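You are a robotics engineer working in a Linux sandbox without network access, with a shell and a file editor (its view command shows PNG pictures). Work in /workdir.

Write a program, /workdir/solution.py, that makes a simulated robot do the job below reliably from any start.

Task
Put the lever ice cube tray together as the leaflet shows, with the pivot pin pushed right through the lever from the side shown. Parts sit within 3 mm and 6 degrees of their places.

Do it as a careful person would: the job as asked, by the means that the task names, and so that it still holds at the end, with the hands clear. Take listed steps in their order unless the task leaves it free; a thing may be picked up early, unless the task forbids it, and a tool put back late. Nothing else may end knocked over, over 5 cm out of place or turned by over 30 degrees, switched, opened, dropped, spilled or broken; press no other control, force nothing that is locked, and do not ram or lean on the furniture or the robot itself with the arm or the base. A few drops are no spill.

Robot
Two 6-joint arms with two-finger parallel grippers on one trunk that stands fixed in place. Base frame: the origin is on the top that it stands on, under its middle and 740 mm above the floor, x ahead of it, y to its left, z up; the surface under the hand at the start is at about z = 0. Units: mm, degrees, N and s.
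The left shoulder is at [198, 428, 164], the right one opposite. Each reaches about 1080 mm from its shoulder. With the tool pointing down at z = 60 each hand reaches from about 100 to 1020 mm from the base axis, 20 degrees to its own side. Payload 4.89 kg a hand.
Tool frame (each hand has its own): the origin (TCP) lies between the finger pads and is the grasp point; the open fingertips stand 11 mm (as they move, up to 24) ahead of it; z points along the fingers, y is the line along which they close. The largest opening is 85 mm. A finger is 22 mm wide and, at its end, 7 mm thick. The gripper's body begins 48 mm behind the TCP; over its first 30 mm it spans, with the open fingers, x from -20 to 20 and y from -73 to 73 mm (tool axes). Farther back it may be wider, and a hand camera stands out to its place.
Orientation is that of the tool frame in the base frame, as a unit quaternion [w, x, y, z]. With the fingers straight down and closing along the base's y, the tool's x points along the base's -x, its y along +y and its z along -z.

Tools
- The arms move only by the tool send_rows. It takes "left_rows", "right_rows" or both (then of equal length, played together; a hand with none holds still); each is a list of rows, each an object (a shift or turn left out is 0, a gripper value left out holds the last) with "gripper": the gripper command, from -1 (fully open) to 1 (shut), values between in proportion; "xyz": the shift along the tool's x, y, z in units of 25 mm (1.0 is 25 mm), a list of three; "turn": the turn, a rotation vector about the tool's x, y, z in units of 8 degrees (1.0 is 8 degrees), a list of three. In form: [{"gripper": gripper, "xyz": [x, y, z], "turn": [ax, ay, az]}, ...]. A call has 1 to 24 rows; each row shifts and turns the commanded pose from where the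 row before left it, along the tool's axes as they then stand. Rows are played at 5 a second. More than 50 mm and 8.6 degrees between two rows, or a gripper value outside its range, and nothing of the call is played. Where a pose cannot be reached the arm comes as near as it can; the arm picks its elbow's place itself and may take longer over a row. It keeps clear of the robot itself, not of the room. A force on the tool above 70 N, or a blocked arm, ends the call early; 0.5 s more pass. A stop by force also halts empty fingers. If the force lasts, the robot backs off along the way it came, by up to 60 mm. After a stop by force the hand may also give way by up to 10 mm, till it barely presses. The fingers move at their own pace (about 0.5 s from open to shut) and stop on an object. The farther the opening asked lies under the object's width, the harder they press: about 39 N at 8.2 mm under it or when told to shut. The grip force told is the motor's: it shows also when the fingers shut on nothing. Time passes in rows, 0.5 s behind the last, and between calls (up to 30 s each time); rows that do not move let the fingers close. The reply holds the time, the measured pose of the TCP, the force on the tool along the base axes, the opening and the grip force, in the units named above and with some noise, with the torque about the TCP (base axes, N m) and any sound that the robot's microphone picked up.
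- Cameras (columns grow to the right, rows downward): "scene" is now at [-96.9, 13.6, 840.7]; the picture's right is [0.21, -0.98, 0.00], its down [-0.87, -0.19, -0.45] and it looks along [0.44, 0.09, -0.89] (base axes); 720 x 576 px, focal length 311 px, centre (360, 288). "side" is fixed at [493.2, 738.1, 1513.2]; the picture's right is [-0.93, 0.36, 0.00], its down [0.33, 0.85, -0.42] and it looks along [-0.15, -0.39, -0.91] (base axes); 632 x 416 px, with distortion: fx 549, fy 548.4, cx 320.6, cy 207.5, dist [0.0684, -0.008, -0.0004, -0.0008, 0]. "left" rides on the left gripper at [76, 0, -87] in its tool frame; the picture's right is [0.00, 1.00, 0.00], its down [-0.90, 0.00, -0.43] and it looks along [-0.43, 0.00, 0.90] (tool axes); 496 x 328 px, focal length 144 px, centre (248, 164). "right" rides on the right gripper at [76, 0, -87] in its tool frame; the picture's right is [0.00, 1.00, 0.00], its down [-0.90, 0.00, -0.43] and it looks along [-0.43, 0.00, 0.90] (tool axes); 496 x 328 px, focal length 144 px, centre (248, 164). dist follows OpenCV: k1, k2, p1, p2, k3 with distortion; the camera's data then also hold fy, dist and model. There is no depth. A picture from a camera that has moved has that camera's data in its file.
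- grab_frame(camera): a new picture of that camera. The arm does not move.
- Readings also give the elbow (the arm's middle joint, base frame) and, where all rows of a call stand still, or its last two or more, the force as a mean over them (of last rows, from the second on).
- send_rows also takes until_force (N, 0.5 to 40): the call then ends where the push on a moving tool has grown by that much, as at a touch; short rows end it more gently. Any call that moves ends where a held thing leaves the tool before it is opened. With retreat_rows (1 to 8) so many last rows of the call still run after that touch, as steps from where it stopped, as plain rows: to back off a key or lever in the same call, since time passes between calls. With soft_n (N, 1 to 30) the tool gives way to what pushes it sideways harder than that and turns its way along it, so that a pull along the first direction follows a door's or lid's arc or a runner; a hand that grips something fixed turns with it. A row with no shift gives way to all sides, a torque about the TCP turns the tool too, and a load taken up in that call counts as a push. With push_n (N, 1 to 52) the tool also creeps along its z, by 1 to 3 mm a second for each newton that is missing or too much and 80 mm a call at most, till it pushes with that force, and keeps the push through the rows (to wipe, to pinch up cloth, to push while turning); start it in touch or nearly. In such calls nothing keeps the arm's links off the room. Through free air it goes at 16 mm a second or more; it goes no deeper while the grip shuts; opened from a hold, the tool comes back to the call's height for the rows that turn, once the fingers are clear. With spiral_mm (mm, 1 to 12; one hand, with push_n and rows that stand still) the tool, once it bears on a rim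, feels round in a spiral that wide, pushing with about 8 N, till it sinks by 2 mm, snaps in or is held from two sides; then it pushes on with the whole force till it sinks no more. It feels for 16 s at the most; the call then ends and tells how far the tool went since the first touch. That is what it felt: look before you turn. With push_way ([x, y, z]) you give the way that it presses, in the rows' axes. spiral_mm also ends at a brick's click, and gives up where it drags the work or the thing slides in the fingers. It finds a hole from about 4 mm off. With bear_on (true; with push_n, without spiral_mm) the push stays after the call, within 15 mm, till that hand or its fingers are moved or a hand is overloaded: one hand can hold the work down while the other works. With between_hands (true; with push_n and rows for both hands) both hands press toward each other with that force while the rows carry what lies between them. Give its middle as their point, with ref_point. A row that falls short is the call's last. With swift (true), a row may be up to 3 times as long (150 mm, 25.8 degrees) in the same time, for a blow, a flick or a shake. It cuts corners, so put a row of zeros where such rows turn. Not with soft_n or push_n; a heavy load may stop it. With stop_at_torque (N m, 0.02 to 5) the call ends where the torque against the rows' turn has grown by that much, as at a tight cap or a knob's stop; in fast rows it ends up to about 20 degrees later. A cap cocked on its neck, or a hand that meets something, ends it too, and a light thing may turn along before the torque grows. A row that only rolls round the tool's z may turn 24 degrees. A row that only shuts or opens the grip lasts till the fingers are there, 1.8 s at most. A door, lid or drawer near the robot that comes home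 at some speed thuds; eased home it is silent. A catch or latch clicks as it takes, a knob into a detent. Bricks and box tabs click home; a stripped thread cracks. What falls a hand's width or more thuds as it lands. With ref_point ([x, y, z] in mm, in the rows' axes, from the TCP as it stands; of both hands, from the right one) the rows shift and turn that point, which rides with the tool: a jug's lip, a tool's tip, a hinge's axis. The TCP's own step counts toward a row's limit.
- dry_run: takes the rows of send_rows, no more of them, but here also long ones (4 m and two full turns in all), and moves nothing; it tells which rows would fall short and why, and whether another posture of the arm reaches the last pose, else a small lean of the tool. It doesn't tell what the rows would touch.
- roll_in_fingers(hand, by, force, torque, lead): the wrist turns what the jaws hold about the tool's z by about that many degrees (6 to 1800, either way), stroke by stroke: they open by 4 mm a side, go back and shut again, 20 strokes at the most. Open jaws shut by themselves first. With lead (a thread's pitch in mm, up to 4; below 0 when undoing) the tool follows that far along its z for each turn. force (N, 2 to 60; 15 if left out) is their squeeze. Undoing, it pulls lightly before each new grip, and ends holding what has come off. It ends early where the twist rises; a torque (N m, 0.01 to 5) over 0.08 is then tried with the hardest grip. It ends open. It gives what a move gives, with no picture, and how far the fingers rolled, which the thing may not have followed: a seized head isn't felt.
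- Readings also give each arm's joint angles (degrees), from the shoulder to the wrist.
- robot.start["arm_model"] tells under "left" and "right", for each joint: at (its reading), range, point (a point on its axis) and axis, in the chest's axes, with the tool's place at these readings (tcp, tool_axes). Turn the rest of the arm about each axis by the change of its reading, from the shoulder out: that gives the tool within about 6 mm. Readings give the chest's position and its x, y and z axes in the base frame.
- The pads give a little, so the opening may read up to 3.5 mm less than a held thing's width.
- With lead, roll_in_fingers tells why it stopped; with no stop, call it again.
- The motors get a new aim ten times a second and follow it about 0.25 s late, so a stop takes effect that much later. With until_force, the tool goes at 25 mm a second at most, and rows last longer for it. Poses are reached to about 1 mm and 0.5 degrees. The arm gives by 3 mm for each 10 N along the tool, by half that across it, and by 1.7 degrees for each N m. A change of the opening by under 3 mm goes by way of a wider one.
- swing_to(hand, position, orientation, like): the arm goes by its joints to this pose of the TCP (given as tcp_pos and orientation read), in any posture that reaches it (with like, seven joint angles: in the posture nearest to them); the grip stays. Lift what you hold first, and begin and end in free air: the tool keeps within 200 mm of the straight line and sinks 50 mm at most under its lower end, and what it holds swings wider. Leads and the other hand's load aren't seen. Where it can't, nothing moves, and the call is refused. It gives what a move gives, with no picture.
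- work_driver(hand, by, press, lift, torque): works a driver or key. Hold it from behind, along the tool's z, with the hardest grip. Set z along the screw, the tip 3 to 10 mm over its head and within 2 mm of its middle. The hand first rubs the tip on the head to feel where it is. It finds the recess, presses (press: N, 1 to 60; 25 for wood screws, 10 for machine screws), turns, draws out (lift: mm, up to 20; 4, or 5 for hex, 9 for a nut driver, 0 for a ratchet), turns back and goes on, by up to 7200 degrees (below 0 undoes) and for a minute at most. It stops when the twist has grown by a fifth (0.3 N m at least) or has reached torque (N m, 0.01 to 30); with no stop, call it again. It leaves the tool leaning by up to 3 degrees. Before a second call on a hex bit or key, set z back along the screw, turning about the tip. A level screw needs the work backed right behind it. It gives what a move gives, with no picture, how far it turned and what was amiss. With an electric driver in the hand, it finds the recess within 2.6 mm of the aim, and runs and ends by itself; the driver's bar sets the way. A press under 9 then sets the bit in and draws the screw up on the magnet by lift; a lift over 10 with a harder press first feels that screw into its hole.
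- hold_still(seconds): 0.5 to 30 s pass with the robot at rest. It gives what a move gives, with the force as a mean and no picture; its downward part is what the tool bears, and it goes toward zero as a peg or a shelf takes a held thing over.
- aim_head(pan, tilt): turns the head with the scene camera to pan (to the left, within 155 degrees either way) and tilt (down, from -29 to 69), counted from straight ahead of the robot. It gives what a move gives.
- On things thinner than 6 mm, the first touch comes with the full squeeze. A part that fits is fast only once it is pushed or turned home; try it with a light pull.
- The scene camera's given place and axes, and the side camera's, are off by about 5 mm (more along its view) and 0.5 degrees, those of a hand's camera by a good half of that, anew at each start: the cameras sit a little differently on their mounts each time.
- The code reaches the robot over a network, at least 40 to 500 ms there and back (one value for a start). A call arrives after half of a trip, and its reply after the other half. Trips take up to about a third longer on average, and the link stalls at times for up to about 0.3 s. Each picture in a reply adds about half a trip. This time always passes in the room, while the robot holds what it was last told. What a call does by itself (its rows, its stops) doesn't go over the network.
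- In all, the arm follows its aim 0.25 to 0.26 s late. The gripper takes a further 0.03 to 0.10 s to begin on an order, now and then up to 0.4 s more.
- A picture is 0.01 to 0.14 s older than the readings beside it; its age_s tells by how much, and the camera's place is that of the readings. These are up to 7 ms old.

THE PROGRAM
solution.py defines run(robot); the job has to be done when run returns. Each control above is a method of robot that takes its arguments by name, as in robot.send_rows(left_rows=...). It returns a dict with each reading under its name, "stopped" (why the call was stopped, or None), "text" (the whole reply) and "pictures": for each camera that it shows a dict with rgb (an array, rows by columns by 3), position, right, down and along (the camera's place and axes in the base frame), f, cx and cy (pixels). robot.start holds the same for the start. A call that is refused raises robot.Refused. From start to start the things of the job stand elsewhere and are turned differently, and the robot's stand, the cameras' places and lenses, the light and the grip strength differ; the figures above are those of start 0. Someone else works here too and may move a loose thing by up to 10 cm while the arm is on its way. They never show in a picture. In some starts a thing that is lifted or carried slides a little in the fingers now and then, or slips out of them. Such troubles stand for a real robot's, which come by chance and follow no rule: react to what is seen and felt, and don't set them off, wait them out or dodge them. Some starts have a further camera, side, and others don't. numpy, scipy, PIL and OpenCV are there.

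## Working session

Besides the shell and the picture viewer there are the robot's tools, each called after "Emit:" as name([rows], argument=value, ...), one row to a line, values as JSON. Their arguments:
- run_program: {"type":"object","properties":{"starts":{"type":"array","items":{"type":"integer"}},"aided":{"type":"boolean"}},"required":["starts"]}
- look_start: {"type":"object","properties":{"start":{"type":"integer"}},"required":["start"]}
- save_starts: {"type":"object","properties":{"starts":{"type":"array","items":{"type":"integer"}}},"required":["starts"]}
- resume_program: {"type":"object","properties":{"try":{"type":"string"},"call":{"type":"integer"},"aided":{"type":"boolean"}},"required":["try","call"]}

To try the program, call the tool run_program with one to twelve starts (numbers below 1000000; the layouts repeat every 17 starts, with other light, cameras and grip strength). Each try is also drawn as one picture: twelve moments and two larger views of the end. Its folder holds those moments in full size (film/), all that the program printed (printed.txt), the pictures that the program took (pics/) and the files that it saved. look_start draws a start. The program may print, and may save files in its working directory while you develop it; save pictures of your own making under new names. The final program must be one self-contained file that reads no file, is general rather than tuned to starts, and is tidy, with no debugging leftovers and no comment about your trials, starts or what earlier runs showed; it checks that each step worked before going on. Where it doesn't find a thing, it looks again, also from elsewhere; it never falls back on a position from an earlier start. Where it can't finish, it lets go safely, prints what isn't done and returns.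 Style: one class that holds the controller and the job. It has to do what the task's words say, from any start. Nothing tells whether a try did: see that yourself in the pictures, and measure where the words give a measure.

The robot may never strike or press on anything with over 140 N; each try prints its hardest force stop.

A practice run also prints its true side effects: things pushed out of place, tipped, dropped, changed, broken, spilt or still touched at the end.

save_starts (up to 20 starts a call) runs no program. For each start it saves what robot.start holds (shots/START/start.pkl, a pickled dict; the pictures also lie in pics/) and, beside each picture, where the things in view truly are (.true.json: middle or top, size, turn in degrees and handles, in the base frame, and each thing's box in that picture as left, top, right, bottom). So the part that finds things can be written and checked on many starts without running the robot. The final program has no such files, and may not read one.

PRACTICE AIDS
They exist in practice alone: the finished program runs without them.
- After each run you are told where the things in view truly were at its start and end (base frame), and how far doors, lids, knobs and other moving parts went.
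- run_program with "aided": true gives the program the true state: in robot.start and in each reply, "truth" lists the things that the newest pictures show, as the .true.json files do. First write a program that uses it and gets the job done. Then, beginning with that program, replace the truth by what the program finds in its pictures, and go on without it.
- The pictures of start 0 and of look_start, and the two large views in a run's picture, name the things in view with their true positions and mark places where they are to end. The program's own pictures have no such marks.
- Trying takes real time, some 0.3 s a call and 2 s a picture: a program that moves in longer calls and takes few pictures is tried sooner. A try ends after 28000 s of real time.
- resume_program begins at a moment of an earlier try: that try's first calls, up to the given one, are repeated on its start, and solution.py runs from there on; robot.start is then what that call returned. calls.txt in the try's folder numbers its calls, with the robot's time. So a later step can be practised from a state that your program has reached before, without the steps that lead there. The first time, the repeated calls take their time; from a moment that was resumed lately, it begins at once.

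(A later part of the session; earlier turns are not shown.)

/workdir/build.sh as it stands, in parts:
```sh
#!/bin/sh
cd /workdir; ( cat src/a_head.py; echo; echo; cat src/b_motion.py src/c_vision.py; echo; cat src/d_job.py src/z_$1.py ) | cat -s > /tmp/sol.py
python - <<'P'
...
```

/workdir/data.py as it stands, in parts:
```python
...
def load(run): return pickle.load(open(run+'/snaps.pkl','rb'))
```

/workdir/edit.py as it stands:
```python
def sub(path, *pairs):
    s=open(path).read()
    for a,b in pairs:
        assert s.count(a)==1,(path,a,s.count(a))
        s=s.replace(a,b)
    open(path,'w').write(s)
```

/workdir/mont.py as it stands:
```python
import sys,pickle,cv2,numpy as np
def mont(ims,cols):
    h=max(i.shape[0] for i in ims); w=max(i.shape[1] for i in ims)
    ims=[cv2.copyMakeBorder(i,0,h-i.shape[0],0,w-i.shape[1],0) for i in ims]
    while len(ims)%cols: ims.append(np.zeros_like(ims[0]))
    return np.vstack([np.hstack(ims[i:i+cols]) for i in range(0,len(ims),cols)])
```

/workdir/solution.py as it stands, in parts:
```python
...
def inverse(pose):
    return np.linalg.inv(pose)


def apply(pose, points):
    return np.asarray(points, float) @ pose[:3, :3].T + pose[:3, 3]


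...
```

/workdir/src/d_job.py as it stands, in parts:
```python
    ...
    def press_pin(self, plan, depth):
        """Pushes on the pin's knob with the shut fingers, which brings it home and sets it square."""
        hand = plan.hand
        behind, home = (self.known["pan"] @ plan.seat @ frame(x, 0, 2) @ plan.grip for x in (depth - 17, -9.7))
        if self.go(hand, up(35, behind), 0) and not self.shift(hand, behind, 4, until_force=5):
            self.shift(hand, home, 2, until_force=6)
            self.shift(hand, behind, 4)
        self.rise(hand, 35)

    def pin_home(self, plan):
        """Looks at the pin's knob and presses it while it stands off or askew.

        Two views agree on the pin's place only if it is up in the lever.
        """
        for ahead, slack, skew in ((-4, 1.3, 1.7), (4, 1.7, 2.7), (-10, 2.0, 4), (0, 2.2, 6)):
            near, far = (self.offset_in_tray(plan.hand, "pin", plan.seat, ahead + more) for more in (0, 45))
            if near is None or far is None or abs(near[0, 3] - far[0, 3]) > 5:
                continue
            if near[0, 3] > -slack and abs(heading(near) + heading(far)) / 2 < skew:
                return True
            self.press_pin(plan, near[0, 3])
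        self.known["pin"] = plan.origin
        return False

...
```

```bash
cd /workdir && for k in 161 144 150 153; do echo == $k; sed -n '/push_in pin/,$p' runs/035_start$k/log.txt | cut -c1-200; done; cat pinend.py; cat show.py
```

```text
== 161
 730  push_in pin True off [ 0.6 -0.1  1. ] F [ 1.4 -1.2 -4.2] w 14.7
 736    align pan 0.88 err [-0.1 -1.   0. ] 0.6 tilt 0 #59
 736    align lever 0.62 err [ 0.  -0.4  0. ] 0.5 tilt 0 #59
 736   offset_in_tray lever (array([0.7, 0.2]), np.float64(0.9))
 739    align pan 0.93 err [-0.  -1.4  0. ] 0.6 tilt 0 #60
 739    align pin 0.68 err [ 0.1 -0.1  2.5] 0.1 tilt 95 #60
 739   offset_in_tray pin (array([-1. , -0.5]), np.float64(-0.5))
 742    align pan 0.92 err [ 0. -1.  0.] 0.6 tilt 0 #61
 742    align pin 0.52 err [ 2.4 -0.3  2.5] -0.4 tilt 95 #61
 742   offset_in_tray pin (array([ 0.8, -0.6]), np.float64(-1.0))
 742  seated pin True
The tray is assembled.
 749  END [('spine', [0.0, 0.0, 16.0], 0, 2), ('rail', [0.0, 0.0, 23.0], 1, 0), ('lever', [16.0, -0.3, 38.0], 1, 0), ('pin', [108.3, -5.5, 39.0], 0, 95)]
 749  cpu 42.582076361
== 144
 614  push_in pin True off [-0.1 -0.2  0.9] F [ 0.4  0.3 -4.7] w 14.7
 619    align pan 0.88 err [ 0.4 -0.2  0. ] 0.2 tilt 0 #44
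 619    align lever 0.61 err [-0.8 -0.5 -0. ] 0.3 tilt 0 #44
 619   offset_in_tray lever (array([ 0.4, -0.5]), np.float64(1.1))
 622    align pan 0.85 err [ 0.  -0.6  0. ] 0.2 tilt 0 #45
 622    align pin 0.70 err [ 0.3 -0.   2.5] -0.2 tilt 95 #45
 622   offset_in_tray pin (array([-0.8, -0.3]), np.float64(-0.4))
 625    align pan 0.92 err [ 0.1 -0.4  0. ] 0.3 tilt 0 #46
 625    align pin 0.58 err [1.8 0.  2.5] -0.5 tilt 95 #46
 625   offset_in_tray pin (array([ 0.3, -0.2]), np.float64(-0.8))
 625  seated pin True
The tray is assembled.
 631  END [('spine', [1.0, 0.0, 16.0], 0, 1), ('rail', [0.0, 0.0, 23.0], 0, 0), ('lever', [17.0, -0.2, 38.0], 1, 0), ('pin', [108.4, -4.9, 39.0], 0, 95)]
 631  cpu 29.345409981
== 150
 651  push_in pin True off [-1.1  0.5  1.3] F [ 2.2 -0.  -4.7] w 14.7
 656    align pan 0.85 err [ 0.3 -0.1  0. ] -0.2 tilt 0 #45
 656    align lever 0.63 err [ 0.4 -1.2 -0. ] 0.3 tilt 0 #45
 656   offset_in_tray lever (array([-0.2, -0.9]), np.float64(1.5))
 659    align pan 0.91 err [-0.  -0.1  0. ] -0.3 tilt 0 #46
 659    align pin 0.74 err [-0.5 -0.2  2.5] 0.9 tilt 95 #46
 659   offset_in_tray pin (array([-1. ,  0.2]), np.float64(0.2))
 662    align pan 0.91 err [-0.1  0.4  0. ] -0.3 tilt 0 #47
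 662    align pin 0.51 err [ 1.6 -0.6  2.5] -0.5 tilt 95 #47
 662   offset_in_tray pin (array([ 0.7, -0.3]), np.float64(-1.3))
 662  seated pin True
The tray is assembled.
 668  END [('spine', [-0.1, 1.0, 16.0], 0, 2), ('rail', [-0.1, 1.0, 23.0], 0, 0), ('lever', [15.1, 0.2, 38.0], 1, 0), ('pin', [107.6, -3.5, 39.0], -1, 95)]
 668  cpu 52.172978737
== 153
 639  push_in pin True off [-0.8 -0.9  0.8] F [-0.1  1.6 -0.6] w 14.6
 644    align pan 0.80 err [-0.2 -0.5  0. ] -0.2 tilt 0 #43
 644    align lever 0.56 err [-0.8 -0.8 -0. ] -0.3 tilt 0 #43
 644   offset_in_tray lever (array([ 0.6, -0.2]), np.float64(0.9))
 647    align pan 0.69 err [-0.5 -0.9  0. ] -0.2 tilt 0 #44
 647    align pin 0.55 err [0.1 0.3 1.5] -1.0 tilt 95 #44
 647   offset_in_tray pin (array([ 0. , -0.8]), np.float64(-0.7))
 650    align pan 0.68 err [ 0.6 -1.3  0. ] -0.3 tilt 0 #45
 650    align pin 0.49 err [1.  0.5 1.5] 0.3 tilt 95 #45
 650   offset_in_tray pin (array([ 0.6, -1.7]), np.float64(0.6))
 650  seated pin True
The tray is assembled.
 658  END [('spine', [0.5, 1.3, 16.0], 0, 1), ('rail', [-0.4, 0.9, 23.0], 0, 0), ('lever', [17.1, 1.1, 38.0], 1, 0), ('pin', [109.6, -2.1, 39.0], 0, 95)]
 658  cpu 56.402299221
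import pickle,sys,glob,numpy as np
np.set_printoptions(precision=1,suppress=True,linewidth=200)
for run in sorted(glob.glob(f'runs/{sys.argv[1]}*')):
    try: L=pickle.load(open(run+'/log.pkl','rb'))
    except Exception: continue
    out=[]; on=False; t=0; T={}
    for c in L:
        r=c['reply']; T.update({t['name']:t for t in r.get('truth') or []}); t=r.get('t',t)
        if 'push_in' in c['tag']: on=True
        if on and 'pivot pin' in T and c['control']=='grab_frame':
            pan=T['ice cube pan']; a=np.radians(pan['yaw']); R=np.array([[np.cos(a),np.sin(a),0],[-np.sin(a),np.cos(a),0],[0,0,1]])
            d=R@(np.array(T['pivot pin']['centre'])-pan['centre']); s=np.sign(d[0]); 
            out.append(f"{d*[s,s,1]} yaw {(T['pivot pin']['yaw']-pan['yaw']+90)%180-90} tilt {T['pivot pin']['tilt']}")
            last=T['pivot pin']
    print(run,' | '.join(out[-2:]))
print(last)
import sys,pickle,cv2,numpy as np
from mont import mont
S=pickle.load(open(sys.argv[1]+'/snaps.pkl','rb'))
idx=[int(a) for a in sys.argv[3:]] or range(len(S))
ims=[]
for i in idx:
    s=S[i]; im=s['pic']['rgb'][...,::-1].copy()
    cv2.putText(im,f"{i} {s['hand'][0]} {s['tag']}",(4,14),0,.5,(0,255,255)); ims.append(im)
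cv2.imwrite('v/a.png',mont(ims,int(sys.argv[2])))
print(len(S))
```

```bash
cd /workdir && cat > knob.py <<'P'
import sys,pickle,cv2,numpy as np
import solution as S
ims=[]
for d in sys.argv[1:]:
    sn=pickle.load(open(d+'/snaps.pkl','rb'))
    s=sn[-3] if sn[-1]['hand']=='scene' else sn[-2]
    s=[x for x in sn if 'offset_in_tray' in x['tag']][-2]
    cam=s['tool']@s['mount']; p=S.apply(S.inverse(cam),S.apply(s['known']['pan'],[107.5,-5,58]))
    pic=s['pic']; u=pic['cx']+pic['f']*p[0]/p[2]; v=pic['cy']+pic['f']*p[1]/p[2]
    im=cv2.getRectSubPix(pic['rgb'][...,::-1].copy(),(60,60),(float(u),float(v)))
    im=cv2.resize(im,None,fx=7,fy=7,interpolation=cv2.INTER_CUBIC); cv2.putText(im,d[-8:],(4,16),0,.6,(0,255,255)); ims.append(im)
while len(ims)%3: ims.append(0*ims[0])
cv2.imwrite('v/a.png',np.vstack([np.hstack(ims[i:i+3]) for i in range(0,len(ims),3)]))
P
python3 knob.py runs/035_start*
```

```text
(no output)
```

View /workdir/v/a.png

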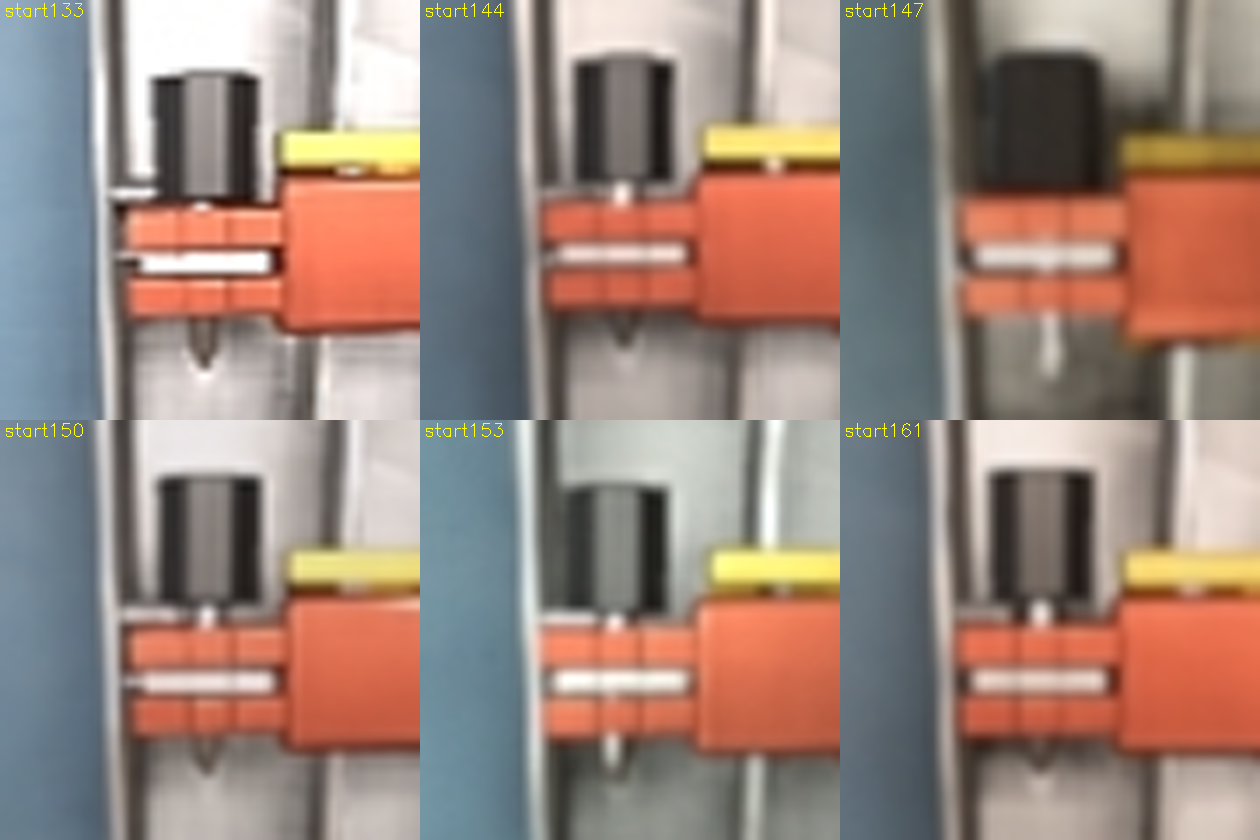

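```bash
cd /workdir && cat > t_press.py <<'P'
import pickle,glob,numpy as np,re
np.set_printoptions(precision=1,suppress=True,linewidth=200)
for run in sorted(glob.glob('runs/03[345]_start*')+glob.glob('runs/02[89]_start*')+glob.glob('runs/030_start*')):
    try: txt=open(run+'/log.txt').read()
    except Exception: continue
    if 'push_in pin True' not in txt or 'END' not in txt: continue
    tail=txt[txt.rindex('push_in pin True'):]
    pins=re.findall(r'offset_in_tray pin \(array\(\[\s*(\S+?)\s*,.*?float64\((.*?)\)',tail)
    nud=tail.count('reach_for')
    end=eval(tail[tail.index('END')+4:].split('\n')[0]); E={e[0]:e for e in end}
    if 'pin' not in E or 'lever' not in E: continue
    print(run[5:],'nudge',nud,'press',len(pins)//2-1,[p[0] for p in pins[::2]],'pin',E['pin'][1:],'lever',E['lever'][1][:2],E['lever'][2],'spine tilt',E.get('spine',[0]*4)[3])
P
python3 t_press.py
```

```text
028_start109 nudge 0 press 0 ['-0.4'] pin ([107.7, -3.3, 39.0], -1, 95) lever [15.3, 0.5] 0 spine tilt 1
030_start112 nudge 0 press 0 ['-0.9'] pin ([107.3, -3.4, 39.0], -1, 95) lever [15.1, 0.3] 1 spine tilt 2
030_start113 nudge 0 press 0 ['-0.1'] pin ([109.1, -2.5, 39.0], 0, 95) lever [16.8, -0.5] 2 spine tilt 2
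030_start122 nudge 0 press 0 ['-0.3'] pin ([107.5, -2.6, 39.0], 0, 95) lever [15.3, 0.1] 1 spine tilt 1
030_start126 nudge 0 press 0 ['-0.6'] pin ([107.6, -3.9, 39.0], 0, 95) lever [16.0, 1.6] 0 spine tilt 2
030_start128 nudge 0 press 0 ['-0.1'] pin ([106.9, -3.3, 39.0], 0, 95) lever [15.8, 0.2] 1 spine tilt 2
033_start133 nudge 1 press 0 ['-0.3'] pin ([108.8, -3.9, 39.0], 2, 96) lever [16.3, -0.6] 0 spine tilt 1
033_start136 nudge 0 press 0 ['0.8'] pin ([109.1, -1.9, 39.0], 1, 95) lever [17.0, -1.2] 2 spine tilt 2
033_start144 nudge 1 press 0 ['-0.8'] pin ([107.3, -4.8, 39.0], -3, 95) lever [15.0, 0.6] 0 spine tilt 2
033_start147 nudge 1 press 0 ['0.4'] pin ([107.8, -1.8, 39.0], -1, 96) lever [16.1, 1.0] 1 spine tilt 1
033_start148 nudge 0 press 0 ['-0.2'] pin ([107.0, -2.7, 39.0], -2, 95) lever [16.0, -1.1] 1 spine tilt 1
033_start149 nudge 0 press 0 ['-0.1'] pin ([108.2, -2.6, 39.0], -1, 95) lever [17.0, 0.7] 0 spine tilt 2
033_start150 nudge 1 press 1 ['-1.4', '1.1'] pin ([108.2, -2.4, 39.0], 0, 95) lever [17.1, 0.2] 0 spine tilt 1
033_start151 nudge 0 press 0 ['0.7'] pin ([107.9, -2.4, 39.0], 0, 95) lever [15.1, -0.3] 1 spine tilt 2
033_start152 nudge 0 press 0 ['-0.6'] pin ([106.3, -3.2, 39.0], -1, 95) lever [14.1, -0.7] 1 spine tilt 2
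033_start153 nudge 1 press 1 ['-1.2', '1.1'] pin ([107.8, -1.2, 39.0], -1, 96) lever [16.1, 0.6] 1 spine tilt 2
033_start154 nudge 0 press 0 ['0.9'] pin ([107.8, -2.0, 39.0], -3, 95) lever [16.3, 0.3] 0 spine tilt 2
033_start55 nudge 0 press 0 ['1.'] pin ([107.9, -3.2, 39.0], 0, 95) lever [15.8, 0.3] 0 spine tilt 1
034_start155 nudge 0 press 0 ['-0.2'] pin ([107.4, -2.3, 39.0], 0, 95) lever [15.1, 0.4] 1 spine tilt 1
034_start156 nudge 0 press 0 ['-0.5'] pin ([107.5, -3.0, 39.0], 0, 95) lever [15.5, 1.0] 1 spine tilt 2
034_start157 nudge 0 press 0 ['0.2'] pin ([107.9, -3.1, 39.0], 1, 95) lever [15.5, -0.6] 1 spine tilt 1
034_start158 nudge 0 press 0 ['0.4'] pin ([107.8, -2.1, 39.0], 1, 95) lever [15.2, 0.9] 1 spine tilt 2
034_start159 nudge 1 press 1 ['-1.8', '-0.8'] pin ([106.3, -4.0, 39.0], -3, 96) lever [15.0, -0.3] 1 spine tilt 1
034_start160 nudge 1 press 0 ['0.3'] pin ([108.1, -2.7, 39.0], -3, 96) lever [16.3, 0.5] 0 spine tilt 1
034_start161 nudge 0 press 0 ['-0.2'] pin ([109.4, -4.0, 39.0], 1, 95) lever [17.2, -0.8] 1 spine tilt 1
034_start162 nudge 0 press 0 ['-1.3'] pin ([107.3, -3.3, 39.0], 0, 95) lever [15.2, -1.0] 2 spine tilt 1
034_start163 nudge 1 press 0 ['0.2'] pin ([108.6, -2.3, 39.0], -3, 96) lever [16.3, 0.9] 0 spine tilt 1
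034_start164 nudge 0 press 1 ['0.9', '0.6'] pin ([108.5, -2.1, 39.0], 0, 95) lever [16.1, 1.2] 0 spine tilt 1
034_start165 nudge 0 press 1 ['-1.3', '0.1'] pin ([107.0, -3.1, 39.0], 0, 95) lever [16.0, 1.0] 1 spine tilt 2
034_start166 nudge 0 press 0 ['-0.1'] pin ([107.7, -3.3, 39.0], 1, 95) lever [15.3, -0.5] 1 spine tilt 1
035_start133 nudge 0 press 0 ['2.'] pin ([107.2, -1.5, 39.0], 1, 95) lever [15.1, 0.1] 2 spine tilt 2
035_start144 nudge 0 press 0 ['-0.8'] pin ([108.4, -4.9, 39.0], 0, 95) lever [17.0, -0.2] 1 spine tilt 1
035_start147 nudge 0 press 1 ['-1.1', '0.7'] pin ([107.5, -1.8, 39.0], -1, 96) lever [15.8, 0.2] 0 spine tilt 1
035_start150 nudge 0 press 0 ['-1.'] pin ([107.6, -3.5, 39.0], -1, 95) lever [15.1, 0.2] 1 spine tilt 2
035_start153 nudge 0 press 0 ['0.'] pin ([109.6, -2.1, 39.0], 0, 95) lever [17.1, 1.1] 1 spine tilt 1
035_start161 nudge 0 press 0 ['-1.'] pin ([108.3, -5.5, 39.0], 0, 95) lever [16.0, -0.3] 1 spine tilt 2
```

```bash
cd /workdir && python3 - <<'P'
from edit import sub
sub('src/d_job.py',
('((-4, 1.3, 1.7), (4, 1.7, 2.7), (-10, 2.0, 4), (0, 2.2, 6))','((-4, 0.5, 1.7), (4, 1.3, 2.7), (-10, 1.8, 4), (0, 2.2, 6))'),
('''"""Pushes on the pin's knob with the shut fingers, which brings it home and sets it square."""''',
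 '''"""Pushes a pin that stands at some depth home, with the shut fingers on its knob."""'''))
P
awk 'length>120' src/{a_head,b_motion,c_vision,d_job}.py; ./build.sh final; python3 -c "import solution"; timeout 500 python3 mock.py 7 | tail -5; rm -rf src_v4; cp -r src src_v4; cp solution.py final_v4.py; md5sum solution.py; tail -12 solution.py; grep -n "for slack" solution.py
```

```text
1460 solution.py
The tray is assembled.
7 sim 454 cpu 23 rspi@7 ldiv10@0 ldiv10@0 ldiv10@0 ldiv10@0 ldiv10@0 ldiv@21 rrai10@-34 rlev10@26 rpin@-16 {}
7085295537f931a83a2d6438498d760c  solution.py
        try:
            for name in list(steps):
                steps[name]()
                del steps[name]
            print("The tray is assembled.")
        except (RuntimeError, self.robot.Refused) as trouble:
            print(f"Not done: {', '.join(steps)} ({trouble}).")
        self.withdraw()


def run(robot):
    TrayJob(robot).run()
1326:        for slack in (2.2, 2.4, 2.6, 2.8):
```

Emit:
run_program(starts=[167,168,169,170,171,172,173,174,175,176,177,178])

```text
start 167: the program ran to its end; ended at 613 s after 371 calls; force stops 0; side effects: none; picture: runs/036_start167/film.png
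truly, at the start (base frame, mm): ice cube pan middle [251.0, 18.0, 19.0], turned -98.0 degrees; slotted spine middle [332.0, -325.0, 36.0], turned -102.0 degrees; divider middle [266.0, 460.0, 29.0], turned -62.0 degrees; divider middle [285.0, 423.0, 29.0], turned -62.0 degrees; divider middle [304.0, 386.0, 29.0], turned -62.0 degrees; divider middle [324.0, 348.0, 29.0], turned -62.0 degrees; divider middle [343.0, 311.0, 29.0], turned -62.0 degrees; divider middle [363.0, 274.0, 29.0], turned -62.0 degrees; link rail middle [235.0, -284.0, 18.0], turned -96.0 degrees; lever middle [47.0, -212.0, 10.0], turned 32.0 degrees; pivot pin middle [391.0, 19.0, 7.0], turned -102.0 degrees; leaflet middle [587.0, 122.0, 133.0], turned -76.0 degrees
truly, at the end (base frame, mm): ice cube pan middle [249.0, 17.0, 19.0], turned -98.0 degrees; slotted spine middle [250.0, 17.0, 35.0], turned -98.0 degrees; divider middle [236.0, -66.0, 28.0], turned -99.0 degrees; divider middle [241.0, -33.0, 28.0], turned -99.0 degrees; divider middle [246.0, 1.0, 28.0], turned -98.0 degrees; divider middle [251.0, 34.0, 28.0], turned -98.0 degrees; divider middle [256.0, 68.0, 28.0], turned -98.0 degrees; divider middle [261.0, 101.0, 28.0], turned -98.0 degrees; link rail middle [249.0, 18.0, 42.0], turned -99.0 degrees; lever middle [246.0, 1.0, 57.0], turned -97.0 degrees; pivot pin middle [230.0, -89.0, 58.0], turned -99.0 degrees
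The tray is assembled.

start 168: the program ran to its end; ended at 683 s after 368 calls; force stops 0; side effects: none; picture: runs/036_start168/film.png
truly, at the start (base frame, mm): ice cube pan middle [195.0, 63.0, 19.0], turned 9.0 degrees; slotted spine middle [384.0, -104.0, 36.0], turned -95.0 degrees; divider middle [365.0, 552.0, 29.0], turned -110.0 degrees; divider middle [351.0, 513.0, 29.0], turned -110.0 degrees; divider middle [336.0, 473.0, 29.0], turned -110.0 degrees; divider middle [322.0, 434.0, 29.0], turned -110.0 degrees; divider middle [308.0, 395.0, 29.0], turned -110.0 degrees; divider middle [293.0, 355.0, 29.0], turned -110.0 degrees; link rail middle [261.0, -131.0, 18.0], turned -73.0 degrees; lever middle [50.0, -151.0, 10.0], turned 37.0 degrees; pivot pin middle [364.0, 171.0, 7.0], turned -65.0 degrees; spine stand middle [384.0, -104.0, 8.0], turned -95.0 degrees; leaflet middle [574.0, 222.0, 133.0], turned -74.0 degrees; rail rest middle [261.0, -131.0, 6.0], turned -73.0 degrees
truly, at the end (base frame, mm): ice cube pan middle [197.0, 65.0, 19.0], turned 10.0 degrees; slotted spine middle [197.0, 66.0, 35.0], turned 10.0 degrees; divider middle [280.0, 80.0, 28.0], turned -170.0 degrees; divider middle [247.0, 74.0, 28.0], turned -170.0 degrees; divider middle [213.0, 68.0, 28.0], turned -170.0 degrees; divider middle [180.0, 62.0, 28.0], turned -170.0 degrees; divider middle [147.0, 57.0, 28.0], turned -170.0 degrees; divider middle [113.0, 51.0, 28.0], turned 10.0 degrees; link rail middle [197.0, 66.0, 42.0], turned 10.0 degrees; lever middle [211.0, 70.0, 57.0], turned 10.0 degrees; pivot pin middle [303.0, 82.0, 58.0], turned 9.0 degrees
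The tray is assembled.

start 169: the program ran to its end; ended at 532 s after 387 calls; force stops 0; side effects: none; picture: runs/036_start169/film.png
truly, at the start (base frame, mm): ice cube pan middle [280.0, -67.0, 19.0], turned -169.0 degrees; slotted spine middle [457.0, -397.0, 36.0], turned -86.0 degrees; divider middle [293.0, 268.0, 29.0], turned -75.0 degrees; divider middle [305.0, 227.0, 29.0], turned -75.0 degrees; divider middle [316.0, 187.0, 29.0], turned -75.0 degrees; divider middle [327.0, 146.0, 29.0], turned -75.0 degrees; divider middle [338.0, 106.0, 29.0], turned -75.0 degrees; divider middle [349.0, 65.0, 29.0], turned -75.0 degrees; link rail middle [375.0, -356.0, 18.0], turned -93.0 degrees; lever middle [228.0, -357.0, 10.0], turned -71.0 degrees; pivot pin middle [313.0, -244.0, 7.0], turned -93.0 degrees; leaflet middle [669.0, -121.0, 133.0], turned -87.0 degrees; spine stand middle [457.0, -397.0, 8.0], turned -86.0 degrees; divider stand middle [321.0, 167.0, 9.0], turned -75.0 degrees; rail rest middle [375.0, -356.0, 6.0], turned -93.0 degrees
truly, at the end (base frame, mm): ice cube pan middle [280.0, -66.0, 19.0], turned -168.0 degrees; slotted spine middle [280.0, -65.0, 35.0], turned 12.0 degrees; divider middle [364.0, -49.0, 28.0], turned -168.0 degrees; divider middle [331.0, -56.0, 28.0], turned -169.0 degrees; divider middle [297.0, -63.0, 28.0], turned -169.0 degrees; divider middle [264.0, -69.0, 28.0], turned -169.0 degrees; divider middle [231.0, -76.0, 28.0], turned -168.0 degrees; divider middle [197.0, -83.0, 28.0], turned -169.0 degrees; link rail middle [281.0, -65.0, 42.0], turned 12.0 degrees; lever middle [296.0, -63.0, 57.0], turned 12.0 degrees; pivot pin middle [387.0, -47.0, 58.0], turned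 11.0 degrees
The tray is assembled.

start 170: the program ran to its end; ended at 725 s after 432 calls; force stops 0; side effects: none; picture: runs/036_start170/film.png
truly, at the start (base frame, mm): ice cube pan middle [280.0, 109.0, 19.0], turned 66.0 degrees; slotted spine middle [504.0, -207.0, 36.0], turned -117.0 degrees; divider middle [311.0, 530.0, 29.0], turned -59.0 degrees; divider middle [332.0, 494.0, 29.0], turned -59.0 degrees; divider middle [354.0, 458.0, 29.0], turned -59.0 degrees; divider middle [375.0, 422.0, 29.0], turned -59.0 degrees; divider middle [397.0, 386.0, 29.0], turned -59.0 degrees; divider middle [418.0, 350.0, 29.0], turned -59.0 degrees; link rail middle [282.0, -216.0, 18.0], turned -97.0 degrees; lever middle [143.0, -196.0, 10.0], turned 136.0 degrees; pivot pin middle [444.0, -24.0, 7.0], turned -107.0 degrees; divider stand middle [364.0, 440.0, 9.0], turned -59.0 degrees; leaflet middle [603.0, 229.0, 133.0], turned -93.0 degrees; spine stand middle [504.0, -207.0, 8.0], turned -117.0 degrees; rail rest middle [282.0, -216.0, 6.0], turned -97.0 degrees
truly, at the end (base frame, mm): ice cube pan middle [281.0, 108.0, 19.0], turned 67.0 degrees; slotted spine middle [281.0, 107.0, 35.0], turned -113.0 degrees; divider middle [247.0, 30.0, 28.0], turned -113.0 degrees; divider middle [261.0, 61.0, 28.0], turned -113.0 degrees; divider middle [274.0, 92.0, 28.0], turned -113.0 degrees; divider middle [287.0, 123.0, 28.0], turned -113.0 degrees; divider middle [301.0, 155.0, 28.0], turned -113.0 degrees; divider middle [314.0, 186.0, 28.0], turned -113.0 degrees; link rail middle [281.0, 108.0, 42.0], turned -113.0 degrees; lever middle [276.0, 92.0, 57.0], turned -113.0 degrees; pivot pin middle [235.0, 9.0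, 58.0], turned -113.0 degrees
The tray is assembled.

start 171: the program ran to its end; ended at 622 s after 373 calls; force stops 0; side effects: none; picture: runs/036_start171/film.png
truly, at the start (base frame, mm): ice cube pan middle [231.0, 40.0, 19.0], turned -49.0 degrees; slotted spine middle [435.0, -297.0, 36.0], turned -77.0 degrees; divider middle [282.0, 437.0, 29.0], turned -118.0 degrees; divider middle [263.0, 400.0, 29.0], turned -118.0 degrees; divider middle [243.0, 363.0, 29.0], turned -118.0 degrees; divider middle [224.0, 326.0, 29.0], turned -118.0 degrees; divider middle [204.0, 288.0, 29.0], turned -118.0 degrees; divider middle [185.0, 251.0, 29.0], turned -118.0 degrees; link rail middle [301.0, -212.0, 18.0], turned -77.0 degrees; lever middle [144.0, -189.0, 10.0], turned 134.0 degrees; pivot pin middle [451.0, 12.0, 7.0], turned -77.0 degrees; leaflet middle [595.0, -62.0, 133.0], turned -90.0 degrees; rail rest middle [301.0, -212.0, 6.0], turned -77.0 degrees; divider stand middle [234.0, 344.0, 9.0], turned -118.0 degrees
truly, at the end (base frame, mm): ice cube pan middle [229.0, 39.0, 19.0], turned -48.0 degrees; slotted spine middle [228.0, 39.0, 35.0], turned 132.0 degrees; divider middle [172.0, 103.0, 28.0], turned 132.0 degrees; divider middle [195.0, 77.0, 28.0], turned 132.0 degrees; divider middle [218.0, 52.0, 28.0], turned 132.0 degrees; divider middle [240.0, 27.0, 28.0], turned 132.0 degrees; divider middle [263.0, 1.0, 28.0], turned 132.0 degrees; divider middle [286.0, -24.0, 28.0], turned 132.0 degrees; link rail middle [228.0, 39.0, 42.0], turned -48.0 degrees; lever middle [218.0, 51.0, 57.0], turned 133.0 degrees; pivot pin middle [158.0, 121.0, 58.0], turned 131.0 degrees
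The tray is assembled.

start 172: the program ran to its end; ended at 563 s after 371 calls; force stops 0; side effects: none; picture: runs/036_start172/film.png
truly, at the start (base frame, mm): ice cube pan middle [218.0, -10.0, 19.0], turned 6.0 degrees; slotted spine middle [442.0, -345.0, 36.0], turned -91.0 degrees; divider middle [283.0, 439.0, 29.0], turned -88.0 degrees; divider middle [284.0, 397.0, 29.0], turned -88.0 degrees; divider middle [285.0, 355.0, 29.0], turned -88.0 degrees; divider middle [287.0, 313.0, 29.0], turned -88.0 degrees; divider middle [288.0, 271.0, 29.0], turned -88.0 degrees; divider middle [289.0, 229.0, 29.0], turned -88.0 degrees; link rail middle [350.0, -306.0, 18.0], turned -97.0 degrees; lever middle [106.0, -209.0, 10.0], turned -149.0 degrees; pivot pin middle [442.0, -25.0, 7.0], turned -73.0 degrees; leaflet middle [652.0, -95.0, 133.0], turned -75.0 degrees; divider stand middle [286.0, 334.0, 9.0], turned -88.0 degrees
truly, at the end (base frame, mm): ice cube pan middle [216.0, -10.0, 19.0], turned 6.0 degrees; slotted spine middle [216.0, -10.0, 35.0], turned 6.0 degrees; divider middle [301.0, -1.0, 28.0], turned -174.0 degrees; divider middle [267.0, -4.0, 28.0], turned -174.0 degrees; divider middle [233.0, -8.0, 28.0], turned -174.0 degrees; divider middle [199.0, -12.0, 28.0], turned -174.0 degrees; divider middle [166.0, -16.0, 28.0], turned -174.0 degrees; divider middle [132.0, -19.0, 28.0], turned -174.0 degrees; link rail middle [216.0, -10.0, 42.0], turned 6.0 degrees; lever middle [232.0, -8.0, 57.0], turned 7.0 degrees; pivot pin middle [323.0, 0.0, 58.0], turned 5.0 degrees
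The tray is assembled.

start 173: the program ran to its end; ended at 679 s after 367 calls; force stops 0; side effects: none; picture: runs/036_start173/film.png
truly, at the start (base frame, mm): ice cube pan middle [375.0, -15.0, 19.0], turned -169.0 degrees; slotted spine middle [468.0, -450.0, 36.0], turned -77.0 degrees; divider middle [360.0, 317.0, 29.0], turned -86.0 degrees; divider middle [363.0, 275.0, 29.0], turned -86.0 degrees; divider middle [366.0, 233.0, 29.0], turned -86.0 degrees; divider middle [369.0, 191.0, 29.0], turned -86.0 degrees; divider middle [372.0, 149.0, 29.0], turned -86.0 degrees; divider middle [375.0, 107.0, 29.0], turned -86.0 degrees; link rail middle [339.0, -429.0, 18.0], turned -114.0 degrees; lever middle [191.0, -496.0, 10.0], turned -101.0 degrees; pivot pin middle [414.0, -251.0, 7.0], turned -70.0 degrees; divider stand middle [367.0, 212.0, 9.0], turned -86.0 degrees; leaflet middle [657.0, -48.0, 133.0], turned -99.0 degrees; spine stand middle [468.0, -450.0, 8.0], turned -77.0 degrees
truly, at the end (base frame, mm): ice cube pan middle [375.0, -15.0, 19.0], turned -169.0 degrees; slotted spine middle [375.0, -15.0, 35.0], turned 11.0 degrees; divider middle [459.0, 1.0, 28.0], turned -169.0 degrees; divider middle [425.0, -5.0, 28.0], turned -169.0 degrees; divider middle [392.0, -12.0, 28.0], turned -169.0 degrees; divider middle [358.0, -19.0, 28.0], turned -169.0 degrees; divider middle [325.0, -25.0, 28.0], turned -169.0 degrees; divider middle [292.0, -32.0, 28.0], turned -169.0 degrees; link rail middle [375.0, -15.0, 42.0], turned 11.0 degrees; lever middle [390.0, -13.0, 57.0], turned 13.0 degrees; pivot pin middle [481.0, 3.0, 58.0], turned 12.0 degrees
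The tray is assembled.

start 174: the program ran to its end; ended at 563 s after 380 calls; force stops 0; side effects: none; picture: runs/036_start174/film.png
truly, at the start (base frame, mm): ice cube pan middle [241.0, -33.0, 19.0], turned 107.0 degrees; slotted spine middle [467.0, -288.0, 36.0], turned -90.0 degrees; divider middle [312.0, 356.0, 29.0], turned -116.0 degrees; divider middle [293.0, 319.0, 29.0], turned -116.0 degrees; divider middle [275.0, 281.0, 29.0], turned -116.0 degrees; divider middle [256.0, 243.0, 29.0], turned -116.0 degrees; divider middle [237.0, 205.0, 29.0], turned -116.0 degrees; divider middle [219.0, 168.0, 29.0], turned -116.0 degrees; link rail middle [384.0, -313.0, 18.0], turned -88.0 degrees; lever middle [303.0, -335.0, 10.0], turned -81.0 degrees; pivot pin middle [286.0, -198.0, 7.0], turned -95.0 degrees; leaflet middle [662.0, -72.0, 133.0], turned -95.0 degrees; spine stand middle [467.0, -288.0, 8.0], turned -90.0 degrees; rail rest middle [384.0, -313.0, 6.0], turned -88.0 degrees
truly, at the end (base frame, mm): ice cube pan middle [242.0, -32.0, 19.0], turned 108.0 degrees; slotted spine middle [243.0, -33.0, 35.0], turned -72.0 degrees; divider middle [268.0, -114.0, 28.0], turned 108.0 degrees; divider middle [258.0, -81.0, 28.0], turned 108.0 degrees; divider middle [247.0, -49.0, 28.0], turned 108.0 degrees; divider middle [237.0, -17.0, 28.0], turned -72.0 degrees; divider middle [226.0, 16.0, 28.0], turned -72.0 degrees; divider middle [216.0, 48.0, 28.0], turned -72.0 degrees; link rail middle [242.0, -34.0, 42.0], turned -72.0 degrees; lever middle [247.0, -48.0, 57.0], turned -71.0 degrees; pivot pin middle [274.0, -137.0, 58.0], turned -72.0 degrees
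The tray is assembled.

start 175: the program ran to its end; ended at 561 s after 376 calls; force stops 0; side effects: none; picture: runs/036_start175/film.png
truly, at the start (base frame, mm): ice cube pan middle [201.0, -99.0, 19.0], turned 29.0 degrees; slotted spine middle [493.0, -401.0, 36.0], turned -72.0 degrees; divider middle [266.0, 331.0, 29.0], turned -89.0 degrees; divider middle [267.0, 289.0, 29.0], turned -89.0 degrees; divider middle [267.0, 247.0, 29.0], turned -89.0 degrees; divider middle [268.0, 205.0, 29.0], turned -89.0 degrees; divider middle [268.0, 163.0, 29.0], turned -89.0 degrees; divider middle [269.0, 121.0, 29.0], turned -89.0 degrees; link rail middle [366.0, -326.0, 18.0], turned -65.0 degrees; lever middle [192.0, -307.0, 10.0], turned 157.0 degrees; pivot pin middle [479.0, -89.0, 7.0], turned -121.0 degrees; leaflet middle [665.0, 37.0, 133.0], turned -91.0 degrees; spine stand middle [493.0, -401.0, 8.0], turned -72.0 degrees; rail rest middle [366.0, -326.0, 6.0], turned -65.0 degrees
truly, at the end (base frame, mm): ice cube pan middle [201.0, -101.0, 19.0], turned 29.0 degrees; slotted spine middle [201.0, -101.0, 35.0], turned 29.0 degrees; divider middle [275.0, -60.0, 28.0], turned -151.0 degrees; divider middle [245.0, -77.0, 28.0], turned -151.0 degrees; divider middle [215.0, -93.0, 28.0], turned -151.0 degrees; divider middle [186.0, -110.0, 28.0], turned -151.0 degrees; divider middle [156.0, -126.0, 28.0], turned -151.0 degrees; divider middle [126.0, -142.0, 28.0], turned -151.0 degrees; link rail middle [200.0, -102.0, 42.0], turned 29.0 degrees; lever middle [214.0, -93.0, 57.0], turned 29.0 degrees; pivot pin middle [297.0, -51.0, 58.0], turned 30.0 degrees
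The tray is assembled.

start 176: the program ran to its end; ended at 529 s after 357 calls; force stops 0; side effects: none; picture: runs/036_start176/film.png
truly, at the start (base frame, mm): ice cube pan middle [275.0, 28.0, 19.0], turned 177.0 degrees; slotted spine middle [378.0, -330.0, 36.0], turned -81.0 degrees; divider middle [252.0, 399.0, 29.0], turned -59.0 degrees; divider middle [273.0, 363.0, 29.0], turned -59.0 degrees; divider middle [295.0, 327.0, 29.0], turned -59.0 degrees; divider middle [316.0, 291.0, 29.0], turned -59.0 degrees; divider middle [338.0, 255.0, 29.0], turned -59.0 degrees; divider middle [359.0, 219.0, 29.0], turned -59.0 degrees; link rail middle [279.0, -217.0, 18.0], turned -88.0 degrees; lever middle [72.0, -253.0, 10.0], turned -161.0 degrees; pivot pin middle [368.0, -77.0, 7.0], turned -54.0 degrees; leaflet middle [558.0, -58.0, 133.0], turned -80.0 degrees; divider stand middle [306.0, 309.0, 9.0], turned -59.0 degrees
truly, at the end (base frame, mm): ice cube pan middle [277.0, 30.0, 19.0], turned 177.0 degrees; slotted spine middle [277.0, 30.0, 35.0], turned -3.0 degrees; divider middle [362.0, 25.0, 28.0], turned 178.0 degrees; divider middle [328.0, 27.0, 28.0], turned 177.0 degrees; divider middle [294.0, 29.0, 28.0], turned 177.0 degrees; divider middle [260.0, 30.0, 28.0], turned 177.0 degrees; divider middle [226.0, 32.0, 28.0], turned 177.0 degrees; divider middle [192.0, 33.0, 28.0], turned 177.0 degrees; link rail middle [276.0, 30.0, 42.0], turned -2.0 degrees; lever middle [293.0, 28.0, 57.0], turned -1.0 degrees; pivot pin middle [384.0, 22.0, 58.0], turned -3.0 degrees
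The tray is assembled.

start 177: the program ran to its end; ended at 571 s after 360 calls; force stops 0; side effects: none; picture: runs/036_start177/film.png
truly, at the start (base frame, mm): ice cube pan middle [336.0, 40.0, 19.0], turned -13.0 degrees; slotted spine middle [366.0, -237.0, 36.0], turned -119.0 degrees; divider middle [288.0, 421.0, 29.0], turned -118.0 degrees; divider middle [269.0, 383.0, 29.0], turned -118.0 degrees; divider middle [249.0, 346.0, 29.0], turned -118.0 degrees; divider middle [230.0, 309.0, 29.0], turned -118.0 degrees; divider middle [210.0, 272.0, 29.0], turned -118.0 degrees; divider middle [191.0, 235.0, 29.0], turned -118.0 degrees; link rail middle [259.0, -309.0, 18.0], turned -88.0 degrees; lever middle [112.0, -233.0, 10.0], turned 40.0 degrees; pivot pin middle [338.0, -87.0, 7.0], turned -97.0 degrees; leaflet middle [645.0, 59.0, 133.0], turned -76.0 degrees; spine stand middle [366.0, -237.0, 8.0], turned -119.0 degrees
truly, at the end (base frame, mm): ice cube pan middle [334.0, 38.0, 19.0], turned -13.0 degrees; slotted spine middle [333.0, 38.0, 35.0], turned -13.0 degrees; divider middle [416.0, 19.0, 28.0], turned 167.0 degrees; divider middle [383.0, 27.0, 28.0], turned 167.0 degrees; divider middle [350.0, 34.0, 28.0], turned 167.0 degrees; divider middle [317.0, 42.0, 28.0], turned 168.0 degrees; divider middle [284.0, 49.0, 28.0], turned 167.0 degrees; divider middle [250.0, 57.0, 28.0], turned 167.0 degrees; link rail middle [333.0, 39.0, 42.0], turned -13.0 degrees; lever middle [349.0, 34.0, 57.0], turned -12.0 degrees; pivot pin middle [437.0, 12.0, 58.0], turned -12.0 degrees
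The tray is assembled.

start 178: the program ran to its end; ended at 486 s after 358 calls; force stops 0; side effects: none; picture: runs/036_start178/film.png
truly, at the start (base frame, mm): ice cube pan middle [267.0, -46.0, 19.0], turned -93.0 degrees; slotted spine middle [488.0, -332.0, 36.0], turned -113.0 degrees; divider middle [449.0, 394.0, 29.0], turned -110.0 degrees; divider middle [435.0, 355.0, 29.0], turned -110.0 degrees; divider middle [421.0, 315.0, 29.0], turned -110.0 degrees; divider middle [407.0, 276.0, 29.0], turned -110.0 degrees; divider middle [393.0, 236.0, 29.0], turned -110.0 degrees; divider middle [379.0, 196.0, 29.0], turned -110.0 degrees; link rail middle [381.0, -249.0, 18.0], turned -85.0 degrees; lever middle [226.0, -288.0, 10.0], turned 18.0 degrees; pivot pin middle [394.0, -71.0, 7.0], turned -66.0 degrees; leaflet middle [682.0, -76.0, 133.0], turned -82.0 degrees; divider stand middle [414.0, 295.0, 9.0], turned -110.0 degrees; rail rest middle [381.0, -249.0, 6.0], turned -85.0 degrees; spine stand middle [488.0, -332.0, 8.0], turned -113.0 degrees
truly, at the end (base frame, mm): ice cube pan middle [268.0, -47.0, 19.0], turned -93.0 degrees; slotted spine middle [268.0, -47.0, 35.0], turned -93.0 degrees; divider middle [263.0, -132.0, 28.0], turned -93.0 degrees; divider middle [265.0, -98.0, 28.0], turned -93.0 degrees; divider middle [267.0, -64.0, 28.0], turned -93.0 degrees; divider middle [268.0, -30.0, 28.0], turned -93.0 degrees; divider middle [270.0, 4.0, 28.0], turned -93.0 degrees; divider middle [272.0, 38.0, 28.0], turned -93.0 degrees; link rail middle [267.0, -47.0, 42.0], turned -93.0 degrees; lever middle [268.0, -63.0, 57.0], turned -92.0 degrees; pivot pin middle [259.0, -155.0, 58.0], turned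 -93.0 degrees
The tray is assembled.
```

```bash
cd /workdir && cat > chk2.py <<'P'
import numpy as np
D={
167:((249,17,-98),(250,17,-98),[(236,-66),(241,-33),(246,1),(251,34),(256,68),(261,101)],(249,18,-99),(246,1,-97),(230,-89,-99)),
168:((197,65,10),(197,66,10),[(280,80),(247,74),(213,68),(180,62),(147,57),(113,51)],(197,66,10),(211,70,10),(303,82,9)),
169:((280,-66,-168),(280,-65,12),[(364,-49),(331,-56),(297,-63),(264,-69),(231,-76),(197,-83)],(281,-65,12),(296,-63,12),(387,-47,11)),
170:((281,108,67),(281,107,-113),[(247,30),(261,61),(274,92),(287,123),(301,155),(314,186)],(281,108,-113),(276,92,-113),(235,9,-113)),
171:((229,39,-48),(228,39,132),[(172,103),(195,77),(218,52),(240,27),(263,1),(286,-24)],(228,39,-48),(218,51,133),(158,121,131)),
172:((216,-10,6),(216,-10,6),[(301,-1),(267,-4),(233,-8),(199,-12),(166,-16),(132,-19)],(216,-10,6),(232,-8,7),(323,0,5)),
173:((375,-15,-169),(375,-15,11),[(459,1),(425,-5),(392,-12),(358,-19),(325,-25),(292,-32)],(375,-15,11),(390,-13,13),(481,3,12)),
174:((242,-32,108),(243,-33,-72),[(268,-114),(258,-81),(247,-49),(237,-17),(226,16),(216,48)],(242,-34,-72),(247,-48,-71),(274,-137,-72)),
175:((201,-101,29),(201,-101,29),[(275,-60),(245,-77),(215,-93),(186,-110),(156,-126),(126,-142)],(200,-102,29),(214,-93,29),(297,-51,30)),
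176:((277,30,177),(277,30,-3),[(362,25),(328,27),(294,29),(260,30),(226,32),(192,33)],(276,30,-2),(293,28,-1),(384,22,-3)),
177:((334,38,-13),(333,38,-13),[(416,19),(383,27),(350,34),(317,42),(284,49),(250,57)],(333,39,-13),(349,34,-12),(437,12,-12)),
178:((268,-47,-93),(268,-47,-93),[(263,-132),(265,-98),(267,-64),(268,-30),(270,4),(272,38)],(267,-47,-93),(268,-63,-92),(259,-155,-93)),
}
np.set_printoptions(precision=1,suppress=True)
for k,(pan,sp,dv,ra,le,pi) in D.items():
    dv=np.array(dv,float); u=np.linalg.svd(dv-dv.mean(0))[2][0]
    a=np.radians(sp[2]); u*=np.sign(u@[np.cos(a),np.sin(a)]); R=np.array([u,[-u[1],u[0]]])
    f=lambda p:R@(np.array(p[:2],float)-pan[:2])
    d=np.array([f(p) for p in dv]); d[:,0]-=[85,51,17,-17,-51,-85]
    print(k,'spine',f(sp),'div max',np.linalg.norm(d,axis=1).max().round(1),'rail',f(ra),'lever',f(le)-[15.5,0],le[2]-sp[2],'pin',f(pi)-[107.5,-3],pi[2]-sp[2])
P
python3 chk2.py; ls runs/036_start167 runs/036_start167/pics | tail -20; cat runs/036_start167/pics/$(ls runs/036_start167/pics | grep json | tail -1) | head -c 600
```

```text
167 spine [-0.1  1. ] div max 1.2 rail [-1.  -0.1] lever [ 0.8 -0.6] 1 pin [ 0.1 -0.1] -1
168 spine [0.2 1. ] div max 0.9 rail [0.2 1. ] lever [-0.9  2.5] 0 pin [-0.2  1.7] -1
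169 spine [0.2 1. ] div max 1.0 rail [1.2 0.8] lever [ 0.8 -0.2] 0 pin [1.1 0.4] -1
170 spine [0.9 0.4] div max 0.9 rail [0. 0.] lever [1.2 1.7] 0 pin [ 1.6 -0.3] 0
171 spine [0.7 0.7] div max 0.8 rail [0.7 0.7] lever [0.8 0.2] 1 pin [1.  1.1] -1
172 spine [0. 0.] div max 0.8 rail [0. 0.] lever [0.6 0.2] 1 pin [-0.   1.2] -1
173 spine [0. 0.] div max 0.8 rail [0. 0.] lever [-0.4 -1. ] 2 pin [-0.  0.] 1
174 spine [1.3 0.6] div max 1.2 rail [ 1.9 -0.6] lever [ 1.3 -0.2] 1 pin [2.3 1.2] 0
175 spine [0. 0.] div max 0.9 rail [-1.4 -0.4] lever [-0.3  0.7] 0 pin [0.7 0.4] 1
176 spine [0. 0.] div max 1.0 rail [-1. -0.] lever [ 0.6 -1.2] 2 pin [-0.2  0. ] 0
177 spine [-1.  -0.2] div max 1.1 rail [-1.2  0.8] lever [ 0.  -0.6] 1 pin [-1.3  0.5] 1
178 spine [0. 0.] div max 0.9 rail [ 0.1 -1. ] lever [0.5 0.8] 1 pin [ 0.8 -0.5] 0
377_right.json
377_right.png
382_right.json
382_right.png
385_right.json
385_right.png
387_right.json
387_right.png
389_right.json
389_right.png
395_right.json
395_right.png
398_right.json
398_right.png
401_right.json
401_right.png
410_right.json
410_right.png
414_right.json
414_right.png
{"position": [270.7, -95.5, 215.3], "right": [0.146, 0.9892, -0.0023], "down": [0.8932, -0.1308, 0.4301], "along": [0.4252, -0.0649, -0.9027], "f": 144.5, "cx": 248.0, "cy": 164.0, "age_s": 0.106}
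```

```bash
cd /workdir && cat > endpics.py <<'P'
import sys,glob,json,cv2,numpy as np,io,contextlib
with contextlib.redirect_stdout(io.StringIO()): from chk2 import D
run=sys.argv[1]; A=[];B=[]
for k,v in D.items():
    fs=sorted(glob.glob(f'runs/{run}_start{k}/pics/*.json'),key=lambda f:int(f.split('/')[-1].split('_')[0]))
    f=fs[-2]; c=json.load(open(f)); im=cv2.imread(f[:-5]+'.png')
    def px(p):
        d=np.array(p)-c['position']; z=d@c['along']; return c['cx']+c['f']*(d@c['right'])/z, c['cy']+c['f']*(d@c['down'])/z
    a=cv2.resize(cv2.getRectSubPix(im,(56,56),px([*v[5][:2],58])),None,fx=6,fy=6,interpolation=cv2.INTER_CUBIC); cv2.putText(a,str(k),(4,18),0,.7,(0,255,255),2); A.append(a)
    b=cv2.resize(cv2.getRectSubPix(im,(300,160),px([*v[0][:2],40])),None,fx=1.6,fy=1.6,interpolation=cv2.INTER_CUBIC); cv2.putText(b,str(k),(4,18),0,.7,(0,255,255),2); B.append(b)
cv2.imwrite('v/a.png',np.vstack([np.hstack(A[i:i+4]) for i in range(0,12,4)]))
cv2.imwrite('v/b.png',np.vstack([np.hstack(B[i:i+3]) for i in range(0,12,3)]))
P
python3 endpics.py 036
```

```text
(no output)
```

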